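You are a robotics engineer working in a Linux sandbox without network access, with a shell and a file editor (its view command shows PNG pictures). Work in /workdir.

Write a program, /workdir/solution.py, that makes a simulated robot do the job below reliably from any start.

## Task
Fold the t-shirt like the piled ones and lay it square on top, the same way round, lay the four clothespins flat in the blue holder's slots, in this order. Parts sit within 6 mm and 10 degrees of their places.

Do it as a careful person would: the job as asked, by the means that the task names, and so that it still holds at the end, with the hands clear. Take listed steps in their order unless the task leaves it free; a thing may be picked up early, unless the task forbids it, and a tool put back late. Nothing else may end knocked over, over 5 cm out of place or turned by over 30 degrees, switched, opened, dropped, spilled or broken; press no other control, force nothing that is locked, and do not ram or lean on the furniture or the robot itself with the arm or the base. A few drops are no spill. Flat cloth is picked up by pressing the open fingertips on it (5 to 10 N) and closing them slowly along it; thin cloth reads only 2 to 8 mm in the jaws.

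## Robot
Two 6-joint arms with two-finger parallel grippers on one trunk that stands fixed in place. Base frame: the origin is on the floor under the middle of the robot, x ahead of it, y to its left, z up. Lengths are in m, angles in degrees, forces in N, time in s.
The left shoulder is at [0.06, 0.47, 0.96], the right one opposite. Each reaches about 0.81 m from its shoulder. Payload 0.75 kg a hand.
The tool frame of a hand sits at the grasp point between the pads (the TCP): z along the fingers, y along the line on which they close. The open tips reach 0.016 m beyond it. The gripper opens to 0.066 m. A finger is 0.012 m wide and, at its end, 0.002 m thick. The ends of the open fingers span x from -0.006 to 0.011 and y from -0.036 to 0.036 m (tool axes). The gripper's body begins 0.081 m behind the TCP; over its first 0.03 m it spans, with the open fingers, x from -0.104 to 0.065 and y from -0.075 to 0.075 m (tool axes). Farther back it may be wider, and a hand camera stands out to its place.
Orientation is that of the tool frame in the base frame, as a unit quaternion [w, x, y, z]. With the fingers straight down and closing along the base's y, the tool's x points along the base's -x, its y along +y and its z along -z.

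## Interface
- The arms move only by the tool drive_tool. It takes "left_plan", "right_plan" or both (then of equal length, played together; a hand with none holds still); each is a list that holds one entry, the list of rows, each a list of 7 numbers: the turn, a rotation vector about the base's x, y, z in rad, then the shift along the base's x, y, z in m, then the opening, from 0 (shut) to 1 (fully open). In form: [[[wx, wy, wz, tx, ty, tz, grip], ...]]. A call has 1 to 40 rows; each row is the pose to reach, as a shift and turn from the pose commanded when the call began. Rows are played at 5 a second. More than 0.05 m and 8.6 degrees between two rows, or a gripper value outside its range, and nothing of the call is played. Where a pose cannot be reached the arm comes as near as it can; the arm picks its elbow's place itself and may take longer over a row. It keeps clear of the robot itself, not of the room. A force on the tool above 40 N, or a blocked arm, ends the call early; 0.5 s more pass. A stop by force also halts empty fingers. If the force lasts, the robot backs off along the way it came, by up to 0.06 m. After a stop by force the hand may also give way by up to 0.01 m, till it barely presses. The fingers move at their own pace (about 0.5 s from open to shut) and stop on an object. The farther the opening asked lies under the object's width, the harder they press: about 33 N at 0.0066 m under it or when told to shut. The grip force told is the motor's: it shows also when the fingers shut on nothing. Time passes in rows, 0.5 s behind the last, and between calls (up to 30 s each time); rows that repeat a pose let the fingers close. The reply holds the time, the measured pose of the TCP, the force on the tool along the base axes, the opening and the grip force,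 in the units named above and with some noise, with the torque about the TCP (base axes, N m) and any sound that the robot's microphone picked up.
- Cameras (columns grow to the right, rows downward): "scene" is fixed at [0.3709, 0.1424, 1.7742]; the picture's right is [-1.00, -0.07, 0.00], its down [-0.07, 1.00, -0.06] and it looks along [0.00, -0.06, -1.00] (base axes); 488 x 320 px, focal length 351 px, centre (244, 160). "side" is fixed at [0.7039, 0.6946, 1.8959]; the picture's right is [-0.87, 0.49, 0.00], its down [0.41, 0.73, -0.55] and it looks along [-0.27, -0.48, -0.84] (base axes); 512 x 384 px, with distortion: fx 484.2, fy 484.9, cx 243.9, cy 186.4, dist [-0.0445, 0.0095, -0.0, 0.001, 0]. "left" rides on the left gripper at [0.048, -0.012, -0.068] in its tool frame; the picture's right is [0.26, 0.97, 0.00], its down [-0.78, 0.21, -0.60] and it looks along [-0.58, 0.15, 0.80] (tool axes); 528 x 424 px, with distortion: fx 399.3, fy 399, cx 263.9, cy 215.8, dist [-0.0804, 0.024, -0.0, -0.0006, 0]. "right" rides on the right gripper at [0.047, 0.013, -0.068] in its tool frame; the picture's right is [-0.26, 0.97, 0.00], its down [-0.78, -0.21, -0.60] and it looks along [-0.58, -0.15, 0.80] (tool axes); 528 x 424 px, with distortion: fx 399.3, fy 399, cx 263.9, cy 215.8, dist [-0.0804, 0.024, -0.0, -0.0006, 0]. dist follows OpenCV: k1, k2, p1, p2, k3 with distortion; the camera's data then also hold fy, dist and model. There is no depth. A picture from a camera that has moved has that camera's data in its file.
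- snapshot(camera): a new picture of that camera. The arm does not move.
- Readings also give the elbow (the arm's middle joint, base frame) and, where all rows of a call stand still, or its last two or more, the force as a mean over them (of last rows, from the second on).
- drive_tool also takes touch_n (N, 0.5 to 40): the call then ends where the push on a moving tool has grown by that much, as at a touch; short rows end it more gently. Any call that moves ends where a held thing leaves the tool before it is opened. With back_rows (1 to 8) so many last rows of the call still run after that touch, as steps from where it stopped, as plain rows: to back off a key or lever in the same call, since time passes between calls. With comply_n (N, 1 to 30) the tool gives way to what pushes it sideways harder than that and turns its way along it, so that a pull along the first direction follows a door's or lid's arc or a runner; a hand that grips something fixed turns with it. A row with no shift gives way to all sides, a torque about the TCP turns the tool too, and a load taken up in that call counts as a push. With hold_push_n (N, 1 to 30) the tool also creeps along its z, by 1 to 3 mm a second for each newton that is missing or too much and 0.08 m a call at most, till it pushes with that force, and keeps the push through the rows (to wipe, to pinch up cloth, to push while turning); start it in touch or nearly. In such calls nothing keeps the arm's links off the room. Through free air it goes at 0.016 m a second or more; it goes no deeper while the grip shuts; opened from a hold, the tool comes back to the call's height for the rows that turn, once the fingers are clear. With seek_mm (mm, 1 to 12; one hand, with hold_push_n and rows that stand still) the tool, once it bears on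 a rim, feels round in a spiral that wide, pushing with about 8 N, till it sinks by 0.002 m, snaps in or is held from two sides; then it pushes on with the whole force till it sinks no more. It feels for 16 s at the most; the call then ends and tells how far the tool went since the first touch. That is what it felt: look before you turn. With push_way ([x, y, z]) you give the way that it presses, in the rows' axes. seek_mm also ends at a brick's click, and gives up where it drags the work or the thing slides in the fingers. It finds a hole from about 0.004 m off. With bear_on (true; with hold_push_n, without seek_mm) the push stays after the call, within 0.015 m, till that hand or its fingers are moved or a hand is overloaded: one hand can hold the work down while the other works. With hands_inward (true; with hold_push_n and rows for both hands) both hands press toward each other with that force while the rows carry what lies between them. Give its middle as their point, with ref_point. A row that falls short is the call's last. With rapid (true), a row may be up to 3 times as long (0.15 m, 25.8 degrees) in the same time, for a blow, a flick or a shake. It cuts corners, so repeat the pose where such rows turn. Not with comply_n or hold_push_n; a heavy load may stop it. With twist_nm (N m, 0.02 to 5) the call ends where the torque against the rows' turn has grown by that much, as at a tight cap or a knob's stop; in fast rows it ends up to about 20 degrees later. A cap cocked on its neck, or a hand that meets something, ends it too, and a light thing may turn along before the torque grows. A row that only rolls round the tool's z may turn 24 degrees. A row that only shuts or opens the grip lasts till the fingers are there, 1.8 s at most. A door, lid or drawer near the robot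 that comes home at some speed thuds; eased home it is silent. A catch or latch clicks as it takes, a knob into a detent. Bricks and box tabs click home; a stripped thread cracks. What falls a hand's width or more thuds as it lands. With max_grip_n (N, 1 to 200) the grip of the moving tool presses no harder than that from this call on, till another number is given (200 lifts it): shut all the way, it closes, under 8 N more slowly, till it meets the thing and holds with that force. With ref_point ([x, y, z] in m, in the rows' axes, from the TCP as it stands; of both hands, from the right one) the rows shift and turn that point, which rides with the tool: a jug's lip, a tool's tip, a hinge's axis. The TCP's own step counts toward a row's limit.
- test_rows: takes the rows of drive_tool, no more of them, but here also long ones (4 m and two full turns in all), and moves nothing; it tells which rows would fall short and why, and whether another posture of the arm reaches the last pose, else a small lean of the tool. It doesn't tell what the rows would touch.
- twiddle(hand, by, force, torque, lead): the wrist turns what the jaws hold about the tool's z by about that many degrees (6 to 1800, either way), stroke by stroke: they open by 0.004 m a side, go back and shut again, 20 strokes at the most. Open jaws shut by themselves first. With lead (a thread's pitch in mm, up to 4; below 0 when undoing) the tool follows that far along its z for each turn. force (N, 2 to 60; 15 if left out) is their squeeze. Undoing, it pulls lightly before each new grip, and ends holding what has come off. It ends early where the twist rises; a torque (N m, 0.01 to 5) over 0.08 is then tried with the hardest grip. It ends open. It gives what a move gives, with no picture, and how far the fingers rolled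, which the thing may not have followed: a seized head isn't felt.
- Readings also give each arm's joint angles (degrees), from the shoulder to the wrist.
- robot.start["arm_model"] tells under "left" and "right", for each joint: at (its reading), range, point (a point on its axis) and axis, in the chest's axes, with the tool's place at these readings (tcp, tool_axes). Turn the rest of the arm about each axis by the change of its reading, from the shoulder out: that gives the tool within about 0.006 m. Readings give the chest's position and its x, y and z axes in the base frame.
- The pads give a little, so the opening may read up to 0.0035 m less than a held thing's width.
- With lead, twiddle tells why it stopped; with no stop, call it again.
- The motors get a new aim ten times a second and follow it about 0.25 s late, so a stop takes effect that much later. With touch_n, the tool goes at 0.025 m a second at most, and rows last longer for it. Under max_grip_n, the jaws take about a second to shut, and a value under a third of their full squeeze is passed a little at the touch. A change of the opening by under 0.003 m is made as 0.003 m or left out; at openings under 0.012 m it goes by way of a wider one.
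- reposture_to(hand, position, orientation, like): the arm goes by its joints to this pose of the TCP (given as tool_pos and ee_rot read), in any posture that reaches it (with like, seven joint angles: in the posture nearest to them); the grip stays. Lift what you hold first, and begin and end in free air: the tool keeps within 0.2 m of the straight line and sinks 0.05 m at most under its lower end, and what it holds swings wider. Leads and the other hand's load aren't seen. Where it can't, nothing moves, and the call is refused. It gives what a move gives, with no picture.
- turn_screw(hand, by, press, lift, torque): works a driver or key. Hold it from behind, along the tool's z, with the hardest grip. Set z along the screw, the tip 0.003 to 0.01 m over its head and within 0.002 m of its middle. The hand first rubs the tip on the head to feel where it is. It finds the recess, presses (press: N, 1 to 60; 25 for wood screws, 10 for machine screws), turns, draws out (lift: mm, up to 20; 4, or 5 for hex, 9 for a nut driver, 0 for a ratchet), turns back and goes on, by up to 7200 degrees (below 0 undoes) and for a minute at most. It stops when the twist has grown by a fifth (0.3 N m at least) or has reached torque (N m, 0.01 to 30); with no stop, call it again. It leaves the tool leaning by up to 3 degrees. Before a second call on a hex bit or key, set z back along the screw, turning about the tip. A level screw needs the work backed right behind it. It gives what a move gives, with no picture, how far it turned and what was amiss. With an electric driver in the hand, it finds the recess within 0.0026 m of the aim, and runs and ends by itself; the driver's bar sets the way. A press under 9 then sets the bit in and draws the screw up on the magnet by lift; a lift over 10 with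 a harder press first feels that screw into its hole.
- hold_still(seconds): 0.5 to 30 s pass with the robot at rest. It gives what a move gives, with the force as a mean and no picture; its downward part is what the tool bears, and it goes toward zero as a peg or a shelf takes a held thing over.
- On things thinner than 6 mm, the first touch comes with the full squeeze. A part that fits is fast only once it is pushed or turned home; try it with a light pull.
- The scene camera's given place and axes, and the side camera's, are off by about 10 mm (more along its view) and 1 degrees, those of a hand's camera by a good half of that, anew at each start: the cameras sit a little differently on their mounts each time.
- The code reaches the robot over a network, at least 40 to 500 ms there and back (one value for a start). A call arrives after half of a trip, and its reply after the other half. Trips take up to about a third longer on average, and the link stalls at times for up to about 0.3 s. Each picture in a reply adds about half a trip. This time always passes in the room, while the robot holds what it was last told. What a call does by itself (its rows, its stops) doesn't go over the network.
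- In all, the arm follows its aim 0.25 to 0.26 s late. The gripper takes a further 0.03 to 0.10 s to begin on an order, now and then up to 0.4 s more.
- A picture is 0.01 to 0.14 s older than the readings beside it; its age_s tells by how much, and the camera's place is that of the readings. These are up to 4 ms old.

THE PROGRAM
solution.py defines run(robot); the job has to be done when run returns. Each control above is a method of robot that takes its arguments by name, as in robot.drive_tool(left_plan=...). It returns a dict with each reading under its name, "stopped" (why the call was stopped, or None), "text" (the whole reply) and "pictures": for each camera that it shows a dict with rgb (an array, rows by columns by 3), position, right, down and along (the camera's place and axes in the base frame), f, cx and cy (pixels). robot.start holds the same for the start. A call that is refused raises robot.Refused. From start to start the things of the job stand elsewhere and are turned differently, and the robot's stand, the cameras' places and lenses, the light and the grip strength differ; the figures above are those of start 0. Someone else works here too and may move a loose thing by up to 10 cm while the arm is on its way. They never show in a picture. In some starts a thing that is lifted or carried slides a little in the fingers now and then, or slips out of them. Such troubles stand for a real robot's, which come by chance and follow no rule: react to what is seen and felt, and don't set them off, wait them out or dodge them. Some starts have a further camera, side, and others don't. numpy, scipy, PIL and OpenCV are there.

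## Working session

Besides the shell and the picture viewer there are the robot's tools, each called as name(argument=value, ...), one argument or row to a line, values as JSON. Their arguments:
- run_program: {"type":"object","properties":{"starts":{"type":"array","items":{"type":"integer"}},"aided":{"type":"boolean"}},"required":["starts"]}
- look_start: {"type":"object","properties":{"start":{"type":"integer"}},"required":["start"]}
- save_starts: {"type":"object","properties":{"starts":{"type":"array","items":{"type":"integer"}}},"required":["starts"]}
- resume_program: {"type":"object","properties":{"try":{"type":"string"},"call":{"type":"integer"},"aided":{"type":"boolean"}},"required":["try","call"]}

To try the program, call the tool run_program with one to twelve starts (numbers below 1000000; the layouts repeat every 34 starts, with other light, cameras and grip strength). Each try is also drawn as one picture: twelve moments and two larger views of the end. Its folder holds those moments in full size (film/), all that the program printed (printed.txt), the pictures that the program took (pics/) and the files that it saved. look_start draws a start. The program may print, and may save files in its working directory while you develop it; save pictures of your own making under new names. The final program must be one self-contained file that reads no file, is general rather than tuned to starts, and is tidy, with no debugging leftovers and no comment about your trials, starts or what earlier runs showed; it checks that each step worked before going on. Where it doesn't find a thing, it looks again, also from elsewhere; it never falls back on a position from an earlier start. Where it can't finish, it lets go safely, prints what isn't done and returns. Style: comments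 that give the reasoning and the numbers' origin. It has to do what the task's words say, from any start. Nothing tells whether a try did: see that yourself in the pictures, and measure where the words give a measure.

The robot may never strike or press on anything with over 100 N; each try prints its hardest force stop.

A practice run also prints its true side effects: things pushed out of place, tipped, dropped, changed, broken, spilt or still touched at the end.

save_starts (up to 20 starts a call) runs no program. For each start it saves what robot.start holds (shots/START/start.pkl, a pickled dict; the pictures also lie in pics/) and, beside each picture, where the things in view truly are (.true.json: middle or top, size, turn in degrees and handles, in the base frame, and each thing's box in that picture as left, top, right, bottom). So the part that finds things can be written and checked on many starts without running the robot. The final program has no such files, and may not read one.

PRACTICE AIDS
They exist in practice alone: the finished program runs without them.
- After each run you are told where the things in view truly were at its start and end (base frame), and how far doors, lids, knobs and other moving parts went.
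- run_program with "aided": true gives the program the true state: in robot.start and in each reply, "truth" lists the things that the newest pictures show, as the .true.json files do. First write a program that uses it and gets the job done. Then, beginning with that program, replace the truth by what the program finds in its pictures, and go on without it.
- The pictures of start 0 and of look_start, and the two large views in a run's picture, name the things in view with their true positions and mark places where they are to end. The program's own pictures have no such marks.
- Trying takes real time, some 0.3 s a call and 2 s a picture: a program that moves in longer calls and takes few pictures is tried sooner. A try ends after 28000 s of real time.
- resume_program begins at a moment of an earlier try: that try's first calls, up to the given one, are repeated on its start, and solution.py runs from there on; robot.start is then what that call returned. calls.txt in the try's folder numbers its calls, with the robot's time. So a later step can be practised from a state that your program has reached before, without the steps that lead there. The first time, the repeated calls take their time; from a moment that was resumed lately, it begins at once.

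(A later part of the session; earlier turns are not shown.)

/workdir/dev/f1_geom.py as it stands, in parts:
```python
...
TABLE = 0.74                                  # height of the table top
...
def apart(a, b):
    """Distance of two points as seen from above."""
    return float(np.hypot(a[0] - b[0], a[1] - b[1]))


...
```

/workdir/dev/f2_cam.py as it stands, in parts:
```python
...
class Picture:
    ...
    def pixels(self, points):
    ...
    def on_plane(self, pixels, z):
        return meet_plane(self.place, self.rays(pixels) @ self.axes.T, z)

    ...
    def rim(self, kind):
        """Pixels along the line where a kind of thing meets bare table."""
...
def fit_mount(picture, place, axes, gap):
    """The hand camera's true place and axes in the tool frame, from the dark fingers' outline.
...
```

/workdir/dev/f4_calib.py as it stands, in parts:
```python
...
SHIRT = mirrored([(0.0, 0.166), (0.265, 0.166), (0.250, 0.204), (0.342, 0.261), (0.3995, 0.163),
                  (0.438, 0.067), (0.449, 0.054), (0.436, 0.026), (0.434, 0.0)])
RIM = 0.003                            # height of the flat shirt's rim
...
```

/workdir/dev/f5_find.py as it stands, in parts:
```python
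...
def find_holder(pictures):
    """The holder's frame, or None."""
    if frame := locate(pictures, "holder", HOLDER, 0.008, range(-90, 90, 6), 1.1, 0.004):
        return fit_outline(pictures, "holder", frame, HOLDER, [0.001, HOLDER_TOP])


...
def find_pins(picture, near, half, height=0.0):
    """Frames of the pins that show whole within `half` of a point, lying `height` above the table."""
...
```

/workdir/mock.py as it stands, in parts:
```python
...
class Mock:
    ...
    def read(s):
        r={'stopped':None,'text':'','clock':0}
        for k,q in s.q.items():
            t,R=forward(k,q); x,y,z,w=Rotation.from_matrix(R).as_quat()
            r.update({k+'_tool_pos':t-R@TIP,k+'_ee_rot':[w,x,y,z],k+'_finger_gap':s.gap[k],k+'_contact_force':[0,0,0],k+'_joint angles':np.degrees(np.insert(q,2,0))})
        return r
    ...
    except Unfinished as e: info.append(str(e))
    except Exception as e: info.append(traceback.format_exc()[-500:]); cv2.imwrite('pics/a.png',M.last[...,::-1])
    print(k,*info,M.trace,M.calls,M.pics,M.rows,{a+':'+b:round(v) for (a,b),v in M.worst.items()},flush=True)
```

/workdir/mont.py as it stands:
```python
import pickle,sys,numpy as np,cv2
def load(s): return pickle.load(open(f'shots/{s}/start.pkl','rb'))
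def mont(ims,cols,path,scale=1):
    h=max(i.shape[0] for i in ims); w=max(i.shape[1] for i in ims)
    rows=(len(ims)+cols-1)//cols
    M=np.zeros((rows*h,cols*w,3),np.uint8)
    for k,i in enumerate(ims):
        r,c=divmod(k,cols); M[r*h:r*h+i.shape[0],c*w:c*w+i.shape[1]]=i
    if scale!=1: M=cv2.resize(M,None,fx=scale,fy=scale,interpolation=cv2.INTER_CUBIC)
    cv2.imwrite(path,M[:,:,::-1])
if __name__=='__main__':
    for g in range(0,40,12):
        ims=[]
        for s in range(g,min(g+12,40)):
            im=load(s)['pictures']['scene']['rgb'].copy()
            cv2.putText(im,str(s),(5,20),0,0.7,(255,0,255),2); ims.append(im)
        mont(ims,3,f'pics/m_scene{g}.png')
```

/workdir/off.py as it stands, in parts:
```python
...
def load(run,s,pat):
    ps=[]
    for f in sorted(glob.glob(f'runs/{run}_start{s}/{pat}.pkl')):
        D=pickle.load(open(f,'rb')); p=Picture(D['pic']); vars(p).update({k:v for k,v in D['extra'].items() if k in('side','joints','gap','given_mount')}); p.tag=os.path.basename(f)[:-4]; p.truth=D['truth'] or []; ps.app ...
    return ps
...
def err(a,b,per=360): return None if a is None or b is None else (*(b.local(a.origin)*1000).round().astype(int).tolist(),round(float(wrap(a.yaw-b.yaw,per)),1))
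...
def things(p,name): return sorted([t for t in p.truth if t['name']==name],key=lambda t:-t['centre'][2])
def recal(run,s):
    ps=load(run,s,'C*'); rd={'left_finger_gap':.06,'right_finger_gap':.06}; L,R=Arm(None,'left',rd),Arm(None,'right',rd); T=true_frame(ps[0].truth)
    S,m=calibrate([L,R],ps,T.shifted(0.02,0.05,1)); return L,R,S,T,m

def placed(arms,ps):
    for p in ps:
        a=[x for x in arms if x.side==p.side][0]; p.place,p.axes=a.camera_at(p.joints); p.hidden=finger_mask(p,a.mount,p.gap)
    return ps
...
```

```bash
cd /workdir && cat dev/f6_survey.py dev/f8_pins.py dev/f9_run.py
```

```text
# ---------------------------------------------------------------- the survey

# Views of the flat shirt as (u, v, distance, yaw, lean). They differ widely in the wrist's three
# angles, which is what tells the joints' offsets apart.
SHIRT_VIEWS = {
    "left": [(0.2, 0, 0.42, -15, -10), (0.25, 0.1, 0.3, -60, 0), (0.1, -0.05, 0.3, -90, -20),
             (0.3, -0.17, 0.25, -20, 20), (0.28, 0.1, 0.3, 60, 0), (0.02, 0.12, 0.2, 80, -10)],
    "right": [(0.2, -0.1, 0.45, 45, 10), (0.3, -0.2, 0.3, 40, 25), (0.2, -0.1, 0.45, 80, 10),
              (0.05, -0.12, 0.3, 130, 0), (0.02, -0.16, 0.2, 50, 0)]}

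# Views that between them cover the table on the shirt's right, as (u, v, yaw).
TABLE_VIEWS = [(0.02, -0.3, 10), (0.3, -0.45, 20), (0.02, -0.48, 0), (0.2, -0.28, 40), (0.25, -0.55, -10),
               (0.05, -0.4, 90), (0.15, -0.55, 90), (0.2, -0.4, -40), (0.1, -0.12, 60), (-0.08, -0.36, 45)]


def survey_shirt(robot, left, right):
    """Find the flat shirt and calibrate both arms on it. Returns its frame."""
    right.park()
    left.park()
    pictures = [Picture(robot.snapshot(camera="scene")["pictures"]["scene"])]
    for spot in ([0.45, 0.3], [0.5, 0.0], [0.65, 0.45], None):
        if shirt := find_shirt(pictures):
            break
        if spot is None:
            raise Unfinished("no flat shirt found")
        pictures.append(left.view(np.array([*spot, TABLE]), 0.45, -30, 0))
    pictures = []
    for arm in (right, left):
        pictures += [arm.view(shirt(u, v), *how) for u, v, *how in SHIRT_VIEWS[arm.side]]
        arm.park()
    shirt, misses = calibrate([left, right], pictures, shirt)
    if np.median(misses) > 0.008:      # a good fit leaves about 0.002 rad
        raise Unfinished("the shirt's outline does not fit the pictures")
    return shirt


def scan(right, shirt):
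    """Look at the table from one place after another. Yields all pictures so far after each."""
    pictures = []
    for u, v, yaw in TABLE_VIEWS:
        right.rise(0.14)
        pictures.append(right.view(shirt(u, v), 0.4, yaw, -8))
        yield pictures


def pins_in(pictures):
    """All pins that the pictures show, each as the newest picture has it, and those of them that are sure.

    What only looks like a pin, such as the shirt's reflection in the floor, shifts from view to view.
    """
    pins = []
    for picture in pictures[::-1]:
        if not hasattr(picture, "pins"):
            picture.pins = find_pins(picture, picture.on_plane([[264, 170]], TABLE)[0], 0.32)
        pins += [pin for pin in picture.pins if not nearest(pins, pin.origin, 0.018)]
    return pins, [pin for pin in pins if sum(bool(nearest(p.pins, pin.origin, 0.012)) for p in pictures) > 1]


class Scene:
    """Where the things were last seen: the flat shirt, the pile, the holder and the pins outside it."""

    def __init__(self, right, shirt):
        self.right, self.shirt, self.pile = right, shirt, None
        for pictures in scan(right, shirt):
            self.pile = self.pile or find_pile(pictures, shirt)
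            self.holder, (self.loose, sure) = find_holder(pictures), pins_in(pictures)
            if self.pile and self.holder and len(sure) >= 4:
                self.loose = sure
                break
        if not self.pile or not self.holder:
            raise Unfinished("the pile or the holder was not found")
        self.measure_pile()
        # Whatever lies between things that stand on the table is table too.
        self.table = footprint((shirt, SHIRT), (self.holder, HOLDER), (self.pile, PILE), *((pin, PIN) for pin in sure))

    def measure_pile(self, rim=PILE_RIM):
        """Fit the pile's frame to two views of it. The edges that face away from the camera show best."""
        self.right.rise(0.16)
        pictures = [self.right.view(self.pile(-0.04, 0, PILE_TOP), 0.36, self.pile.yaw + yaw, -20) for yaw in (0, 75)]
        self.pile = fit_outline(pictures, "cloth", self.pile, PILE, [rim], gate=0.04)
        return self.pile
# ---------------------------------------------------------------- pins

PIN_GRIP = 0.009                       # fingertips over a pin's underside: in a slot they stay 2 mm over the ribs
PIN_OPENING = 0.03                     # 7 mm to spare on either side of a pin
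PIN_FORCE = 15                         # half the full squeeze: ample for a few grams, and a pin's jaws stay shut
PIN_REACH = 0.64                       # farther from a shoulder, the fingers lean too much to take a pin squarely
ROLL = 54                              # a square bar tips over past 45 degrees; the gripper still clears the table

# How a pin lies in the hand: how far its middle is ahead of the fingertips, their lean along it,
# and whether it lay on its side.
Hold = namedtuple("Hold", "ahead lean on_side")


def clearance(pin, polygons, half=0.042):
    """How far a pin's axis stays outside all of some convex polygons."""
    points = np.array([pin(u, 0)[:2] for u in (-half, 0, half)])
    return min((signed_distance(points, polygon).min() for polygon in polygons), default=1.0)


def lies_in(slot, pin, along, across):
    """Whether a pin's middle is this near a slot's along it, and both its ends this near across it."""
    ends = slot.local([pin(-0.03, 0), pin(0.03, 0)])
    return abs(ends[:, 0].mean()) < along and abs(ends[:, 1]).max() < across


def holds_pin(arm):
    """The jaws read 13.5 to 15.5 mm on a pin's middle, and 12 mm on its nose."""
    return 0.0128 < arm.gap < 0.021


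class Pins:
    """The work on the clothespins. The right arm does it; the left one brings in those that lie too far for it."""

    def __init__(self, left, right, scene):
        self.left, self.right, self.scene = left, right, scene
        self.put_off = []              # the places of pins that have given trouble

    def off_holder(self, pin):
        return signed_distance(self.scene.holder.local([pin.origin]), HOLDER)[0]

    def on_table(self, pins):
        """Those of some pins that lie neither on the holder nor, as a part of the print may seem to, on the pile."""
        return [pin for pin in pins if self.off_holder(pin) > 0.005
                and signed_distance(self.scene.pile.local([pin.origin]), PILE)[0] > -0.01]

    def trouble(self, pin):
        """Pins near the holder go first, and those that have given trouble last."""
        return self.off_holder(pin) + sum(apart(pin.origin, other.origin) < 0.018 for other in self.put_off)

    def arm_for(self, pin):
        far = self.right.distance(pin.origin) > max(PIN_REACH, self.left.distance(pin.origin))
        return self.left if far else self.right

    def look(self, arm, place, height=0.0, aside=0.03):
        """A close picture along a frame. The camera rides `aside` of what it shows; this puts it straight above."""
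        yaw = arm.easy_yaw(place.origin, place.yaw)
        arm.rise(0.12)
        return arm.view(place(0, 0, height) - unit(yaw + 90) * aside * MIRROR[arm.side], 0.23, yaw)

    def note_loose(self, picture, near):
        """Bring the list of loose pins up to date with a picture."""
        seen = self.on_table(find_pins(picture, near, 0.14))
        self.scene.loose = seen + [pin for pin in self.scene.loose
                                   if not nearest(seen, pin.origin, 0.018) and apart(pin.origin, near) > 0.018]

    def search(self, count):
        """Look over the table till this many loose pins are known."""
        for pictures in scan(self.right, self.scene.shirt):
            self.scene.holder = find_holder(pictures) or self.scene.holder
            self.scene.loose, sure = map(self.on_table, pins_in(pictures))
            if len(sure) >= count:
                self.scene.loose = sure
                return

    def pick(self, arm, pin, height=0.0):
        """Lift the pin at or near a frame. Returns its hold, or None if it was not got."""
        for _ in range(3):
            picture = self.look(arm, pin, height)
            self.note_loose(picture, pin.origin)
            seen = nearest(find_pins(picture, pin.origin, 0.08, height), pin.origin, 0.025)
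            if not seen:
                return None
            shift, pin = apart(seen.origin, pin.origin), seen
            if shift < 0.012:
                break
        yaw = arm.easy_yaw(pin.origin, pin.yaw)
        tip, R = arm.reaching(pin(0, 0, height + PIN_GRIP), tool_axes(yaw))
        arm.move([(tip + UP * 0.05, R)], PIN_OPENING / FULL_GAP)
        # A hand that stays high has a finger on something. On the holder, that may be a pin under this one.
        if arm.lower(tip, R, [0.028, 0.014, 0.005, 0.0]) or height:
            arm.set_gap(0, max_grip_n=PIN_FORCE)
        hold = Hold((pin.origin - arm.tip) @ unit(yaw),                # sideways, the jaws centre it
                    np.degrees(np.arctan2(arm.axes[:, 2] @ unit(yaw), -arm.axes[2, 2])),
                    pin_shape(picture, pin, height)[0] < FLAT_HOLLOW / 2)
        mark(self, "shape", (picture, pin, height))
        if holds_pin(arm):
            arm.rise(0.05)
        if not holds_pin(arm):
            self.release(arm)
            self.put_off.append(pin)
            return None
        self.scene.loose = [other for other in self.scene.loose if apart(other.origin, pin.origin) > 0.018]
        return hold

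    def laying_pose(self, arm, hold, place, height):
        """The pose that puts the held pin level at a frame, with its underside this high."""
        yaw = arm.easy_yaw(place.origin, place.yaw)
        return arm.reaching(place(0, 0, height + PIN_GRIP) - unit(yaw) * hold.ahead, tool_axes(yaw, hold.lean))

    def bring(self, arm, tip, R):
        """Carry the held pin to just over a pose. False if it slipped out on the way."""
        # Carried low, a pin that slips does not bounce far; near the pile it has to go higher.
        clear = signed_distance(self.scene.pile.local(np.linspace(arm.tip, tip, 12)), PILE).min()
        level = 0.05 if clear > 0.07 else 0.13
        arm.rise(level)
        arm.travel(np.r_[tip[:2], TABLE + level], R)
        arm.lower(tip, R, [0.025, 0.015])
        return arm.gap > 0.007

    def release(self, arm):
        """Let a pin go. Low down the jaws open only as wide as a slot: wedged in one, they would lift the holder."""
        tip, R = arm.tip, arm.axes
        arm.set_gap(max(arm.gap, 0.0178))
        arm.move([(tip + UP * 0.006, R)], pace=0.1)
        arm.set_gap(max(arm.gap, 0.026))
        arm.move([(tip + UP * up, R) for up in (0.02, 0.05)], pace=0.5)

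    def put_down(self, arm, hold, place):
        tip, R = self.laying_pose(arm, hold, place, 0.002)
        if self.bring(arm, tip, R):
            arm.lower(tip, R, [0.008, 0.003, 0.0])
            self.release(arm)
            self.note_loose(self.look(arm, place), place.origin)

    def sinks(self, tip, R):
        """Lower the held pin to a pose. False if it meets a rib 7 mm higher, which pushes back with about 10 N."""
        for height in (0.01, 0.004, 0.001):
            self.right.lower(tip, R, [height])
            mark(self, "sink", (tip, height))
            if self.right.force[2] > 7:
                return False
        return True

    def put_in_slot(self, hold, slot):
        """Set the held pin on a slot's floor; dropped from over the ribs, it may stay leaning on one."""
        right = self.right
        if not self.bring(right, *self.laying_pose(right, hold, slot, SLOT_FLOOR)):
            return
        for u, v in ((0, 0), (0.003, 0), (-0.003, 0), (0, 0.003), (0, -0.003)):
            tip, R = self.laying_pose(right, hold, slot.shifted(u, v), SLOT_FLOOR)
            if u or v:
                right.move([(right.tip + UP * 0.015, R), (tip + UP * 0.024, R), (tip + UP * 0.016, R)], pace=0.5)
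            if self.sinks(tip, R):
                return self.release(right)
        self.put_by_holder(hold)

    def roll_over(self, hold):
        """Lay the held pin down a quarter turn rolled: the hand leans across it till it stands on an edge, past its
        balance, and then draws the lower finger from under it."""
        right, place = self.right, self.place_by_holder(behind=0.16)
        if not place or abs(hold.lean) > 5:            # leaning along the pin as well, the gripper would meet the table
            return self.put_by_holder(hold)
        # The pin's lowest edge is 0.012 m under the fingertips; short of the table, it would tip back over them.
        tip, upright = place(0, 0, 0.0105), tool_axes(right.easy_yaw(place.origin, place.yaw))
        R = tipped(ROLL, place.yaw + 90) @ upright
        if self.bring(right, *right.reaching(tip + UP * 0.015, upright)):
            right.lower(tip, R, [0.03, 0.012, 0.004, 0.0])
            right.set_gap(0.021)
            right.move([(tip - place.v * 0.025, R)], pace=0.2)
            right.rise(0.1)
            right.move([right.reaching(right.tip, upright)])
            self.note_loose(self.look(right, place), place.origin)

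    def free_places(self, reaching, yaws, taken):
        """Frames on the table that some arms reach, with room for a pin and the fingers beside some polygons."""
        points = self.scene.holder.grid(0.3, 0.012).reshape(-1, 3)
        places = [frame_at(point, yaw) for point in points[signed_distance(points[:, :2], self.scene.table) < 0]
                  if point[0] > 0.26 and max(arm.distance(point) for arm in reaching) < PIN_REACH - 0.01
                  for yaw in yaws]
        return [place for place in places if clearance(place, taken, 0.03) > 0.026]

    def taken(self, but=None):
        """The polygons of what stands on the table, the flat shirt apart."""
        things = [(self.scene.holder, HOLDER), (self.scene.pile, PILE)]
        return [footprint(thing) for thing in things + [(pin, PIN) for pin in self.scene.loose if pin is not but]]

    def place_by_holder(self, behind=0.0):
        """The free place nearest the holder that has room for a leaning gripper so far `behind` it, or None."""
        taken, holder = self.taken(), self.scene.holder.origin
        places = sorted(self.free_places([self.right], (-90, -60, -30, 0), taken),
                        key=lambda place: apart(place.origin, holder))
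        for place in places:
            strips = [place.shifted(0, v) for v in np.linspace(0, -behind, 6)]
            if strips[-1].origin[0] > TRUNK + 0.02 and min(clearance(strip, taken) for strip in strips) > 0.025:
                return place

    def put_by_holder(self, hold):
        """Lay the held pin on the table, to be taken again after the others."""
        place = self.place_by_holder()
        if not place:
            raise Unfinished("there is no room to lay one of them down")
        self.put_down(self.right, hold, place)
        self.put_off.append(place)

    def set_aside(self, pin, areas=(), blocked=()):
        """Move a pin within the right arm's reach, off `blocked` and as far as possible out of `areas`.

        False if there is no better place for it.
        """
        arm = self.arm_for(pin)
        place = max(self.free_places([arm, self.right], (0, 90), self.taken(but=pin) + list(blocked)), default=None,
                    key=lambda place: min(clearance(place, areas), 0.05) - apart(place.origin, pin.origin) / 20)
        if not place or arm is self.right and clearance(place, areas) < clearance(pin, areas) + 0.01:
            return False
        if arm is self.left:
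            self.right.park()
        if hold := self.pick(arm, pin):
            self.put_down(arm, hold, place)
        if arm is self.left:
            arm.park()
        return True

    def clear_away(self, areas):
        """Move the loose pins out of some areas, as far as there is room for them beside the flat shirt."""
        shirt = footprint((self.scene.shirt, SHIRT))
        for _ in range(10):
            if len(self.scene.loose) < 4:
                self.search(4)
            pins = sorted(self.scene.loose, key=lambda pin: clearance(pin, areas))
            if not any(self.set_aside(pin, areas, [shirt]) for pin in pins if clearance(pin, areas) < 0):
                return

    def check_holder(self):
        """Look at the holder. Returns its empty slots, and the pins that lie on it clearly out of any slot."""
        for _ in range(4):
            picture = self.look(self.right, self.scene.holder.shifted(0, 0, 90), SLOT_FLOOR, aside=0)
            seen = find_holder([picture])
            if not seen:
                self.search(4)
                continue
            shift, self.scene.holder = apart(seen.origin, self.scene.holder.origin), seen
            if shift < 0.012:
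                break
        else:
            raise Unfinished("the holder was not found")
        self.note_loose(picture, seen.origin)
        slots, u, v = slots_of(seen), np.linspace(-0.04, 0.04, 40)[:, None, None], np.linspace(-0.006, 0.006, 7)[:, None]
        empty = [slot for slot in slots if picture.sample(picture.kinds["wood"], slot(u, v, 0.014)).mean() < 0.1]
        return empty, [pin for pin in find_pins(picture, seen.origin, 0.11, SLOT_FLOOR)
                       if self.off_holder(pin) < 0.005 and not any(lies_in(slot, pin, 0.01, 0.009) for slot in slots)]

    def misfit(self, slot):
        """Look at a slot from straight above. Returns None if a pin lies flat in it, else where to take one out.

        A pin that is off by more than the slot's play rides on its rim. Within one picture, that shows to 0.5 mm.
        """
        picture = self.look(self.right, slot, SLOT_FLOOR)
        holder = fit_outline([picture], "holder", self.scene.holder, HOLDER, [0.001, HOLDER_TOP])
        slot = nearest(slots_of(holder), slot.origin, 1.0)
        pin = measure_pin(picture, slot, SLOT_FLOOR)
        mark(self, "slot", (picture, slot, pin))
        if not pin:
            return slot
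        hollow, width = pin_shape(picture, pin, SLOT_FLOOR)
        return None if lies_in(slot, pin, 0.0033, 0.005) and hollow > FLAT_HOLLOW and width < FLAT_WIDTH else pin

    def take_out(self, pin):
        """Move a pin from the holder to the table, where it shows how it lies."""
        if hold := self.pick(self.right, pin, SLOT_FLOOR):
            self.put_by_holder(hold)

    def fill_slots(self):
        for _ in range(16):
            empty, astray = self.check_holder()
            mark(self, "holder", (self.scene.holder, empty, astray))
            if astray:
                self.take_out(astray[0])
                continue
            if not empty:
                return
            if not self.scene.loose:
                self.search(len(empty))
            pin = min(self.scene.loose, key=self.trouble, default=None)
            if not pin or self.arm_for(pin) is self.left and self.set_aside(pin):
                continue
            hold = self.pick(self.right, pin)
            if hold and hold.on_side:
                self.roll_over(hold)
            elif hold:
                self.put_in_slot(hold, empty[0])
        raise Unfinished("not all of them are in the holder")

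    def fill_holder(self):
        misfits = []
        for _ in range(TRIES):
            for pin in misfits:
                self.take_out(pin)
            self.fill_slots()
            misfits = list(filter(None, map(self.misfit, slots_of(self.scene.holder))))
            if not misfits:
                return
        raise Unfinished("not all of them seem to lie flat in their slots")
# ---------------------------------------------------------------- the job

def stand_clear(arms):
    """Set down what the hands hold, open them and park them."""
    for arm in arms:
        if arm.gap < 0.022 and arm.tip[2] > TABLE + 0.11:
            arm.move([arm.reaching(np.r_[arm.tip[:2], TABLE + 0.09], arm.axes)], touch_n=15)
    for arm in arms:
        arm.set_gap(max(arm.gap, 0.035))
    for arm in arms:
        arm.park()


def run(robot):
    reading = dict(robot.start)
    left, right = arms = Arm(robot, "left", reading), Arm(robot, "right", reading)
    try:
        scene = Scene(right, survey_shirt(robot, left, right))
        folding, pins = Folding(left, right, scene), Pins(left, right, scene)
        pins.clear_away(folding.work_areas())
        right.park()
    except (Unfinished, robot.Refused) as reason:
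        print(f"Neither the shirt nor the clothespins are done: {reason}")
        return stand_clear(arms)
    for step, what in ((folding.fold_and_lay, "The shirt is not folded onto the pile"),
                       (folding.return_pile, "The pile is not back in its place"),
                       (pins.fill_holder, "The clothespins are not done")):
        try:
            step()
        except (Unfinished, robot.Refused) as reason:
            print(f"{what}: {reason}")
        stand_clear(arms)
```

```bash
cd /workdir && cat dev/hooks.py && cat off.py && ls runs/038_start87 | head -80 && head -60 runs/038_start87/log.txt
```

```text
JOB = {}; PINS = True
def staged(cls, name, tag):
    f = getattr(cls, name)
    def g(self, *a):
        stage(tag if isinstance(tag, str) else tag(*a)); JOB[cls.__name__] = self; return f(self, *a)
    setattr(cls, name, g)
for n, t in dict(fold_side=lambda s, side: 'L' if side > 0 else 'R', bring_in_right_cuff='D', bring_in_strip='W', fold_hem='H', turn_round='T', lay_on_pile='Y').items(): staged(Folding, n, t)
_sp = Folding.slide_pile
def slide_pile(self, *a):
    if STAGE[0] == 'T': stage('M')
    return _sp(self, *a)
Folding.slide_pile = slide_pile
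staged(Scene, '__init__', 'S'); staged(Pins, 'clear_away', 'K'); staged(Pins, 'fill_holder', 'P')
def true_piles():
    return [tf(t).shifted(0, 0, 90) for t in sorted(thing('folded orange t-shirt'), key=lambda t: -t['centre'][2])]
def beauty(job, tag):
    R, P = job.right, job.scene.pile; stage(tag)
    R.view(P(-0.02, 0, 0.06), 0.36, P.yaw, -22); T = true_piles()
    if T: T = Frame(*T[0].origin[:2], wrap(T[0].yaw, 180)); report(T, tag); log('  centre', err(frame_at(thing('orange t-shirt')[0]['centre'], 0), T)[:2], 'pile', err(T, job.home), 'believed', err(P, T), 'lower', [err(t, T, 180) for t in true_piles()[1:]])
    if tag in 'EF': R.view(P(0, 0, 0.06), 0.27, P.yaw + 75, 45); R.rise(0.2)
_ret = Folding.return_pile
def return_pile(self):
    beauty(self, 'E')
    stage('B')
    try: _ret(self)
    finally: beauty(self, 'F')
Folding.return_pile = return_pile
def mark(job, tag, F):
    robot = job.right.robot
    if tag == 'holder':
        F, empty, astray = F; HT = thing('blue holder')
        if HT: HT = tf(HT[0]); log('holder', err(F, HT, 180), len(empty), [err(p, HT.shifted(0, 0, 90), 180) for p in astray], 'true', [(*err(tf(t), HT.shifted(0, 0, 90), 180), round((t['centre'][2] - TABLE) * 1000), t['tilt']) for t in thing('clothespin') if apart(t['centre'], HT.origin) < 0.08])
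    elif tag == 'sink': log('  sink', round(F[1] * 1000), ((job.right.tip - F[0]) * 1000 - [0, 0, F[1] * 1000]).round(1), job.right.force, job.right.gap)
    elif tag in ('shape', 'slot'):
        pic, pin, h = F if tag == 'shape' else (F[0], F[2], SLOT_FLOOR)
        T = min(thing('clothespin'), key=lambda t: apart(t['centre'], (pin or F[1]).origin), default=None); HT = thing('blue holder')
        more = ''
        if tag == 'slot' and HT and T:
            ST = nearest(slots_of(tf(HT[0])), F[1].origin, 1); own = nearest(slots_of(fit_outline([pic], "holder", job.scene.holder, HOLDER, [0.001, HOLDER_TOP])), F[1].origin, 1)
            ST = frame_at(ST.origin, F[1].yaw + wrap(ST.yaw - F[1].yaw, 180)); more = ('seen', err(pin, F[1], 180), 'own', err(pin, own, 180), 'true', err(tf(T), ST, 180))
        log(' ', tag, pin and (np.array(pin_shape(pic, pin, h)) * [1e6, 1e3]).round(1), T and ('tilt', T['tilt'], 'z', round((T['centre'][2] - TABLE) * 1000)), *more)
    elif tag == 'tuck': log('  tuck', F)
    elif tag in ('length', 'beyond', 'skew', 'out'): log('  ', tag, round(F * 1000))
    elif tag == 'pile': log('pile', err(F, job.home), [err(t, F, 180) for t in true_piles()])
    elif isinstance(job, Folding):
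        name = STAGE[0] + tag; fixed(robot, 'side', name)
        if not thing('orange t-shirt'): fixed(robot, 'scene', name + 's')
        report(F, name)
        if tag not in ('corner', 'cuff'): show(job.left, tag, F); show(job.right, tag, F)
_pinch = pinch
def pinch(grips):
    ok = _pinch(grips)
    for arm, grip in grips.items(): show(arm, f'pinch {ok}', frame_at(grip.edge, grip.inward))
    return ok
_edge = Picture.cloth_edge
def cloth_edge(self, near, inward, h):
    e = _edge(self, near, inward, h); log('  edge', None if e is None else round(1000 * frame_at(near, inward).local(e)[0], 1)); return e
Picture.cloth_edge = cloth_edge
_fit = fit_outline
def fit_outline(ps, kind, frame, polygon, *a, **k):
    f = _fit(ps, kind, frame, polygon, *a, **k)
    if kind == 'cloth': log('  fit', err(f, frame), (np.ptp(f.outline, axis=0) * 1000).round(), round(f.support, 2), f.origin[:2].round(3), round(f.yaw, 1))
    return f
fit_outline.__defaults__ = None
_pick = Pins.pick
def pick(self, arm, pin, *a):
    m = _pick(self, arm, pin, *a); log('pick', arm.side, pin.origin[:2].round(3), m and (round(m[0] * 1000, 1), round(m[1]), m[2]), arm.gap); return m
Pins.pick = pick
def logged(name):
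    f = getattr(Pins, name)
    def g(self, *a):
        log(name); r = f(self, *a); log('  done', name, self.right.gap, self.right.force); return r
    setattr(Pins, name, g)
for n in ('put_down', 'put_in_slot', 'roll_over', 'take_out'): logged(n)
Pins.fill_holder = (lambda f: lambda self: PINS and f(self))(Pins.fill_holder)
_run = run
@guarded
def run(robot):
    globals().update(VARIANTS.get(start_id(robot), {})); log(VARIANTS.get(start_id(robot))); stage('C'); _run(robot)
"""offline helpers: load saved hand pictures, recalibrate"""
import pickle,sys,glob,os,time
for f in sorted(glob.glob('dev/f[1-8]*.py')): exec(open(f).read())
np.set_printoptions(suppress=True,linewidth=170,precision=1,legacy='1.25')
from mont import mont
def load(run,s,pat):
    ps=[]
    for f in sorted(glob.glob(f'runs/{run}_start{s}/{pat}.pkl')):
        D=pickle.load(open(f,'rb')); p=Picture(D['pic']); vars(p).update({k:v for k,v in D['extra'].items() if k in('side','joints','gap','given_mount')}); p.tag=os.path.basename(f)[:-4]; p.truth=D['truth'] or []; ps.append(p)
    return ps
def tf(t): return Frame(*t['centre'][:2],t['yaw'])
def err(a,b,per=360): return None if a is None or b is None else (*(b.local(a.origin)*1000).round().astype(int).tolist(),round(float(wrap(a.yaw-b.yaw,per)),1))
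def true_frame(truth):
    sh=[t for t in truth if t['name']=='orange t-shirt'][0]; oc=np.array(sh['own_corners']); o=(oc[0]+oc[1])/2
    return Frame(o[0],o[1],heading_of(np.array(sh['neck'])-o))
def things(p,name): return sorted([t for t in p.truth if t['name']==name],key=lambda t:-t['centre'][2])
def recal(run,s):
    ps=load(run,s,'C*'); rd={'left_finger_gap':.06,'right_finger_gap':.06}; L,R=Arm(None,'left',rd),Arm(None,'right',rd); T=true_frame(ps[0].truth)
    S,m=calibrate([L,R],ps,T.shifted(0.02,0.05,1)); return L,R,S,T,m

def placed(arms,ps):
    for p in ps:
        a=[x for x in arms if x.side==p.side][0]; p.place,p.axes=a.camera_at(p.joints); p.hidden=finger_mask(p,a.mount,p.gap)
    return ps
def masks(p):
    k=p.kinds; m=np.stack([k['wood']*255,k['table']*120+k['cloth']*135,k['holder']*255],-1).astype(np.uint8); m[p.hidden]=p.rgb[p.hidden]//2+70; return m
B0.pkl
B1.pkl
B2.pkl
B3.pkl
C0.pkl
C1.pkl
C10.pkl
C2.pkl
C3.pkl
C4.pkl
C5.pkl
C6.pkl
C7.pkl
C8.pkl
C9.pkl
D0.pkl
D1.pkl
E0.pkl
E1.pkl
F0.pkl
F1.pkl
H0.pkl
H1.pkl
H2.pkl
H3.pkl
Hdown.pkl
Htop.pkl
K0.pkl
K1.pkl
K2.pkl
K3.pkl
L0.pkl
L1.pkl
L2.pkl
L3.pkl
L4.pkl
Lcorner.pkl
Lcuff.pkl
M0.pkl
M1.pkl
M2.pkl
M3.pkl
P0.pkl
P1.pkl
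P10.pkl
P11.pkl
P12.pkl
P13.pkl
P14.pkl
P15.pkl
P16.pkl
P17.pkl
P18.pkl
P19.pkl
P2.pkl
P20.pkl
P21.pkl
P22.pkl
P23.pkl
P24.pkl
P25.pkl
P26.pkl
P27.pkl
P28.pkl
P29.pkl
P3.pkl
P30.pkl
P31.pkl
P32.pkl
P4.pkl
P5.pkl
P6.pkl
P7.pkl
P8.pkl
P9.pkl
R0.pkl
R1.pkl
R2.pkl
R3.pkl
R4.pkl
None
== C
  fit (4.2, 11.2, 2.4) [449. 522.] 0.79 [0.601 0.239] -2.6
  pic C0 right
  pic C1 right
  pic C2 right
  pic C3 right
  pic C4 right
  pic C5 left
  pic C6 left
  pic C7 left
  pic C8 left
  pic C9 left
  pic C10 left
== S
  pic S0 right
  pic S1 right
  pic S2 right
  pic S3 right
  pic S4 right
  pic S5 right
  pic S6 right
  pic S7 right
  pic S8 right
  fit (6.7, 9.6, 0.1) [221. 183.] 0.69 [ 0.683 -0.165] 20.1
== K
  pic K0 left
pick left [0.537 0.036] None 0.0661
  pic K1 left
  shape [143.2  18.5] ('tilt', 0, 'z', 8)
pick left [0.512 0.022] (0.2, 9, False) 0.0137
put_down
  pic K2 left
  done put_down 0.0661 [-0.5  0.8 -0.1]
  pic K3 right
pick right [ 0.461 -0.045] None 0.0661
== L
  pic L0 left
  edge 0.0
pinch True t=193.1 l tip=[8.5 4.1 4.5] z=[ 0.   -0.11 -0.99] q=[  6.  25. 122.   8.  33.  -3.] F=[-2.7  0.9  7.9] gap=0.0027 
>> Lcorner [(2, -175, 2), (14, 29, 16), (295, 252, 1), (353, -239, 2), (423, 19, 2)] 0.96 30
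  pic L1 left
  fit (-25.0, -8.0, 11.9) [449. 522.] 0.21 [0.628 0.469] 8.2
  pic L2 left
  edge 1.0
pinch True t=217.1 l tip=[9.2 4.9 5.4] z=[ 0.09 -0.09 -0.99] q=[-1. 57. 56.  3. 63. 41.] F=[-6.9  0.   7.3] gap=0.0023 
>> Lcuff [(2, -175, 2), (14, 22, 15), (337, -48, 17), (355, -235, 2), (419, 23, 2)] 0.78 34
  pic L3 left
  pic L4 left
  tuck (0, 0)
== D
  pic D0 left
  pic D1 left
  fit (-14.8, -8.1, 3.6) [449. 351.] 1.18 [0.577 0.319] -0.0
== R
  pic R0 left
  edge 0.0
pinch True t=271.6 l tip=[ 4.3 -1.9  4.2] z=[ 0.01  0.1  -0.99] q=[ 39.  33. 105. -10.  46.  48.] F=[-0.8  0.5  7. ] gap=0.0019 
>> Rcorner [(19, -33, 20), (29, 19, 15), (347, -58, 17), (317, -227, 2), (434, 8, 2)] 0.64 33
  pic R1 left
```

```bash
cd /workdir && cat dev/dbg.py; cat build.py; ls *.py | tr '\n' ' '
```

```text
import pickle, time, traceback
LOG = open('log.txt', 'w')
np.set_printoptions(suppress=True, linewidth=170, precision=4, legacy='1.25')
def log(*a): print(*a, file=LOG, flush=True)
TRUTH = [None]; COUNT = [0]; JOINTS = []
def thing(name):
    return [t for t in TRUTH[0] or [] if t['name'] == name]
def true_frame(truth):
    sh = [t for t in truth if t['name'] == 'orange t-shirt'][0]
    oc = np.array(sh['own_corners']); o = (oc[0] + oc[1]) / 2
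    return Frame(o[0], o[1], heading_of(np.array(sh['neck']) - o))
def err(a, b, per=360):
    return None if a is None or b is None else (*(b.local(a.origin) * 1000).round(1).tolist(), float(round(wrap(a.yaw - b.yaw, per), 1)))
def tf(t): return Frame(*t['centre'][:2], t['yaw'])
def report(S, tag):
    sh = thing('orange t-shirt')
    if not sh: return
    sh = sh[0]
    log('>>', tag, [tuple(int(round(1000 * x)) for x in [*S.local(np.array(p)), p[2] - TABLE]) for p in sh['own_corners'] + [sh['neck']]], sh['lies_open'], round((sh['top_z'] - TABLE) * 1000))
def keep(p, tag, at=None):
    pic = dict(rgb=p.rgb, f=p.K[0, 0], fy=p.K[1, 1], cx=p.K[0, 2], cy=p.K[1, 2], dist=p.dist, position=p.place, right=p.axes[:, 0], down=p.axes[:, 1], along=p.axes[:, 2])
    pickle.dump(dict(pic=pic, truth=TRUTH[0], at=at, extra={k: v for k, v in vars(p).items() if k not in ('rgb', 'kinds', 'pins')}), open(f'{tag}.pkl', 'wb'))
    return p
def fixed(robot, cam, tag):
    if cam not in robot.start['pictures']: cam = 'scene'
    r = robot.snapshot(camera=cam); TRUTH[0] = r.get('truth'); return keep(Picture(r['pictures'][cam]), tag)
def show(arm, tag, S=None):
    r = arm.reading; tip = arm.tip
    if S is not None: tip = np.r_[S.local(tip), tip[2] - TABLE]
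    log(f"{tag} t={r['clock']} {arm.side[0]} tip={(tip*1000).round(1)} z={arm.axes[:,2].round(2)} q={np.degrees(arm.joints).round()} F={arm.force} gap={arm.gap} {(r.get('stopped') or '')[:70]}")
STAGE = ['s']
def stage(name): STAGE[0] = name; COUNT[0] = 0; log('==', name)
_look = Arm.look
def look(self):
    p = _look(self); TRUTH[0] = self.reading.get('truth'); tag = f'{STAGE[0]}{COUNT[0]}'; COUNT[0] += 1
    log('  pic', tag, self.side); return keep(p, tag, p.on_plane([[264, 130]], TABLE)[0])
Arm.look = look
_move = move
def move(ways, *a, **k):
    before = {arm: (arm.joints, arm.slack.copy(), arm.tip) for arm in ways}
    ok = _move(ways, *a, **k)
    for arm, way in ways.items():
        miss = np.linalg.norm(arm.tip - way[-1][0]); text = arm.reading['text'].split('\n')
        goal = inverse(arm.side, *way[-1], arm.joints + arm.offsets) - arm.offsets
        JOINTS.append(dict(side=arm.side, q0=before[arm][0], s0=before[arm][1], goal=goal, q=arm.joints, s=arm.slack.copy(), n=len(way), opt=k, ok=ok, d=way[-1][0] - before[arm][2], miss=arm.tip - way[-1][0], F=arm.force))
        if miss > 0.02 or not ok: log('   SHORT', arm.side, round(miss, 3), way[-1][0].round(3), (arm.reading['stopped'] or '')[:90], [l[:5] + l[55:170] for l in text if 'short' in l][:1])
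    return ok
def guarded(job):
    def run(robot):
        try: job(robot)
        except Exception as e: log(traceback.format_exc()); print('ERR', repr(e)[:200])
        pickle.dump(JOINTS, open('joints.pkl', 'wb'))
    return run
"""build.py part... : joins dev parts into solution.py ('f' = all final parts); start_id maps saved starts"""
import sys,glob,pickle,os,json
ids=json.load(open('ids.json'))
for f in glob.glob('shots/*/start.pkl'):
    s=int(f.split('/')[1])
    if s not in ids.values():
        ids['%.4f_%.4f_%.4f'%tuple(pickle.load(open(f,'rb'))['pictures']['scene']['position'])]=s
json.dump(ids,open('ids.json','w'))
files=[]
for p in sys.argv[1:]: files+=sorted(glob.glob('dev/f[0-9]*.py')) if p=='f' else sorted(glob.glob(f'dev/f[{p[1:]}]_*.py')) if p[0]=='f' else [f'dev/{p}.py']
src=''.join(open(f).read().rstrip('\n')+'\n\n\n' for f in files).rstrip('\n')+'\n'
if 'hooks' not in sys.argv and 'keepmarks' not in sys.argv: src=''.join(l for l in src.splitlines(True) if not l.lstrip().startswith('mark(self'))
if 'start_id(' in src:
    src+=f"\nIDS={ids}\ndef start_id(robot):\n    return IDS.get('%.4f_%.4f_%.4f'%tuple(robot.start['pictures']['scene']['position']),-1)\n"
compile(src,'solution.py','exec')
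open('solution.py','w').write(src)
build.py chain.py crop.py ev.py falsepins.py flatstat.py hung.py laid.py lay.py m.py mock.py mont.py moves.py off.py pinstat.py pinsum.py prepick.py putstat.py rect.py shift.py show.py showfalse.py sinkstat.py solution.py t.py t2.py t3.py tilts.py 
```

```bash
cd /workdir && cat > calstat.py <<'EOF'
"""calstat.py RUN starts: recalibrate offline; report shirt error and holder/pin errors in later pictures"""
exec(open('off.py').read())
run=sys.argv[1]
for s in sys.argv[2:]:
    L,R,S,T,m=recal(run,s)
    print(s,'shirt',err(S,T),'miss',(np.array(m)*1000).round(1))
    for a in (L,R): print('   ',a.side,np.degrees(a.offsets),a.shift*1000,a.mount[0]*1000)
    ps=placed([L,R],load(run,s,'S[0-9]')[:6])
    for p in ps:
        H=find_holder([p]); HT=things(p,'blue holder')
        pins=find_pins(p,p.on_plane([[264,170]],TABLE)[0],0.32); e=[]
        for q in pins:
            t=min(things(p,'clothespin'),key=lambda t:apart(t['centre'],q.origin),default=None)
            if t: e.append(((q.origin[:2]-t['centre'][:2])*1000).round().astype(int).tolist())
        print('     ',p.tag,H and HT and ((H.origin[:2]-HT[0]['centre'][:2])*1000).round(1),e)
EOF
python3 calstat.py 038 87 86 85; sed -n '/== P/,$p' runs/038_start87/log.txt | head -50
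```

```text
87 shirt (-5, 5, -1.8) miss [ 3.4  7.6  0.7  3.7 25.2  1.2  2.9  2.4  2.3  2.   3.7]
    left [ 0.8 -0.5  0.5  2.9 -0.6 -2.8] [ 0.7 15.2  1.3] [ 46.5  -9.3 -72.9]
    right [-0.2  1.8 -0.1  3.4  0.5 -4.2] [ 8.8 -8.5  9.5] [ 36.1  22.  -86. ]
      S0 None [[-3, 1], [-4, 1], [-7, 5], [-7, 0]]
      S1 None []
      S2 [0.6 2.2] [[2, 5]]
      S3 None [[-7, 4]]
      S4 None []
      S5 None [[11, 7], [6, 6], [2, 11], [2, 3]]
86 shirt (-2, 0, 0.1) miss [1.2 1.3 0.9 1.3 1.5 1.7 1.1 1.9 1.6 1.6 3. ]
    left [ 0.5 -0.1  0.5 -2.3 -1.   0.5] [-1.3 -2.8  5.2] [ 46.4 -19.2 -72.2]
    right [-0.4 -0.8 -0.5  1.3 -1.   1. ] [-8.7 -1.5 -6.3] [ 41.8  13.3 -60.9]
      S0 None [[-1, 2], [-2, 2], [-1, 1]]
      S1 None [[-1, 0]]
      S2 [-1.7 -0.8] [[-2, 0], [-2, 1], [-2, 0]]
      S3 None [[-1, 0], [-1, 1]]
      S4 None [[-1, 0]]
      S5 None []
85 shirt (0, -1, 0.1) miss [1.9 1.8 1.6 1.8 1.5 1.  1.3 1.8 2.8 1.5 2.7]
    left [ 0.7 -0.1  0.8 -2.8  2.   0.6] [12.1 -3.6  3.7] [ 43.4 -12.4 -65.4]
    right [ 0.  -0.4 -0.1  1.   2.  -0.8] [ 5.8 -4.  -3.3] [ 55.9   6.9 -67.3]
      S0 [ 0.3 -0.7] [[0, -1], [1, 0], [1, -1], [0, -2]]
      S1 None []
      S2 [ 2.7 -0.4] [[2, 0], [2, -2]]
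      S3 None [[1, -1], [0, -3]]
      S4 None []
      S5 [ 1.4 -1.6] [[2, -1], [3, -2], [3, -2], [4, -6]]
== P
  pic P0 right
holder (3.4, -7.1, -1.1) 4 [] true []
  pic P1 right
  shape [240.5  16.5] ('tilt', 0, 'z', 8)
pick right [ 0.389 -0.106] None 0.0258
  pic P2 right
holder (1.5, -9.5, -1.2) 4 [] true []
  pic P3 right
  shape [103.   16.5] ('tilt', 0, 'z', 8)
pick right [ 0.447 -0.055] None 0.0258
  pic P4 right
holder (2.1, -9.9, -1.3) 4 [] true []
  pic P5 right
  shape [129.  16.] ('tilt', 0, 'z', 8)
pick right [ 0.345 -0.025] None 0.0258
  pic P6 right
holder (1.6, -8.5, -1.0) 4 [] true []
  pic P7 right
  shape [217.7  16.5] ('tilt', 0, 'z', 8)
pick right [0.44  0.028] None 0.0258
  pic P8 right
holder (3.6, -8.1, -0.5) 4 [] true []
  pic P9 right
  shape [260.2  16.5] ('tilt', 0, 'z', 8)
pick right [ 0.399 -0.108] None 0.0258
  pic P10 right
holder (1.6, -9.1, -1.3) 4 [] true []
  pic P11 right
  shape [102.   17.5] ('tilt', 0, 'z', 8)
pick right [ 0.451 -0.054] None 0.0258
  pic P12 right
holder (1.9, -9.2, -1.0) 4 [] true []
  pic P13 right
  shape [139.   16.5] ('tilt', 0, 'z', 8)
pick right [ 0.345 -0.025] None 0.0258
  pic P14 right
holder (1.8, -8.4, -1.3) 4 [] true []
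  pic P15 right
  shape [197.2  17. ] ('tilt', 0, 'z', 8)
pick right [0.439 0.03 ] None 0.0258
  pic P16 right
holder (1.9, -9.8, -0.8) 4 [] true []
  pic P17 right
  shape [244.8  16.5] ('tilt', 0, 'z', 8)
pick right [ 0.397 -0.105] (1.9, 0, False) 0.0144
put_in_slot
  sink 10 [-0.5  2.6  1.1] [-1.8 -2.2  0.4] 0.0144
  sink 4 [-1.5  2.   2.3] [0.6 1.9 4.2] 0.0144
  sink 1 [-0.1 -0.8  1.3] [-4.4 -1.   7.9] 0.0144
```

```bash
cd /workdir && cat > t.py <<'EOF'
exec(open('off.py').read())
run,s=sys.argv[1:3]
L,R,S,T,m=recal(run,s)
ps=placed([L,R],load(run,s,'C*'))
ims=[]
for p in sorted(ps,key=lambda p:int(p.tag[1:])):
    im=p.rgb.copy(); im[p.hidden]=im[p.hidden]//2+60
    for x,y in p.rim('cloth').astype(int): im[min(y,423),min(x,527)]=(0,255,0)
    cv2.polylines(im,[p.pixels(np.array([S(u,v,RIM) for u,v in SHIRT])).astype(np.int32)],True,(0,0,255),1)
    cv2.putText(im,p.tag,(5,20),0,0.7,(255,255,0),2); ims.append(im)
    if p.side=='right': print(p.tag,[np.round(x*1000,1) if np.ndim(x)==1 else x for x in fit_mount(p,*p.given_mount,p.gap) if np.ndim(x)<2],p.given_mount[0]*1000)
ims=ims[:6]
cv2.imwrite('pics/a.png',np.vstack([np.hstack(ims[i:i+3]) for i in (0,3)])[...,::-1])
EOF
python3 t.py 038 87
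```

```text
C0 [array([ 37.3,   6. , -65.7]), 152] [ 47.   13.  -66.9]
C1 [array([ 32.5,  17.2, -88.2]), 140] [ 47.   13.1 -67.4]
C2 [array([ 31.7,  15.7, -89. ]), 154] [ 47.   12.7 -68.8]
C3 [array([ 30.6,  17.4, -88.5]), 163] [ 46.8  12.2 -67.4]
C4 [array([ 32.8,  16. , -89.1]), 153] [ 47.   13.3 -67.6]
```

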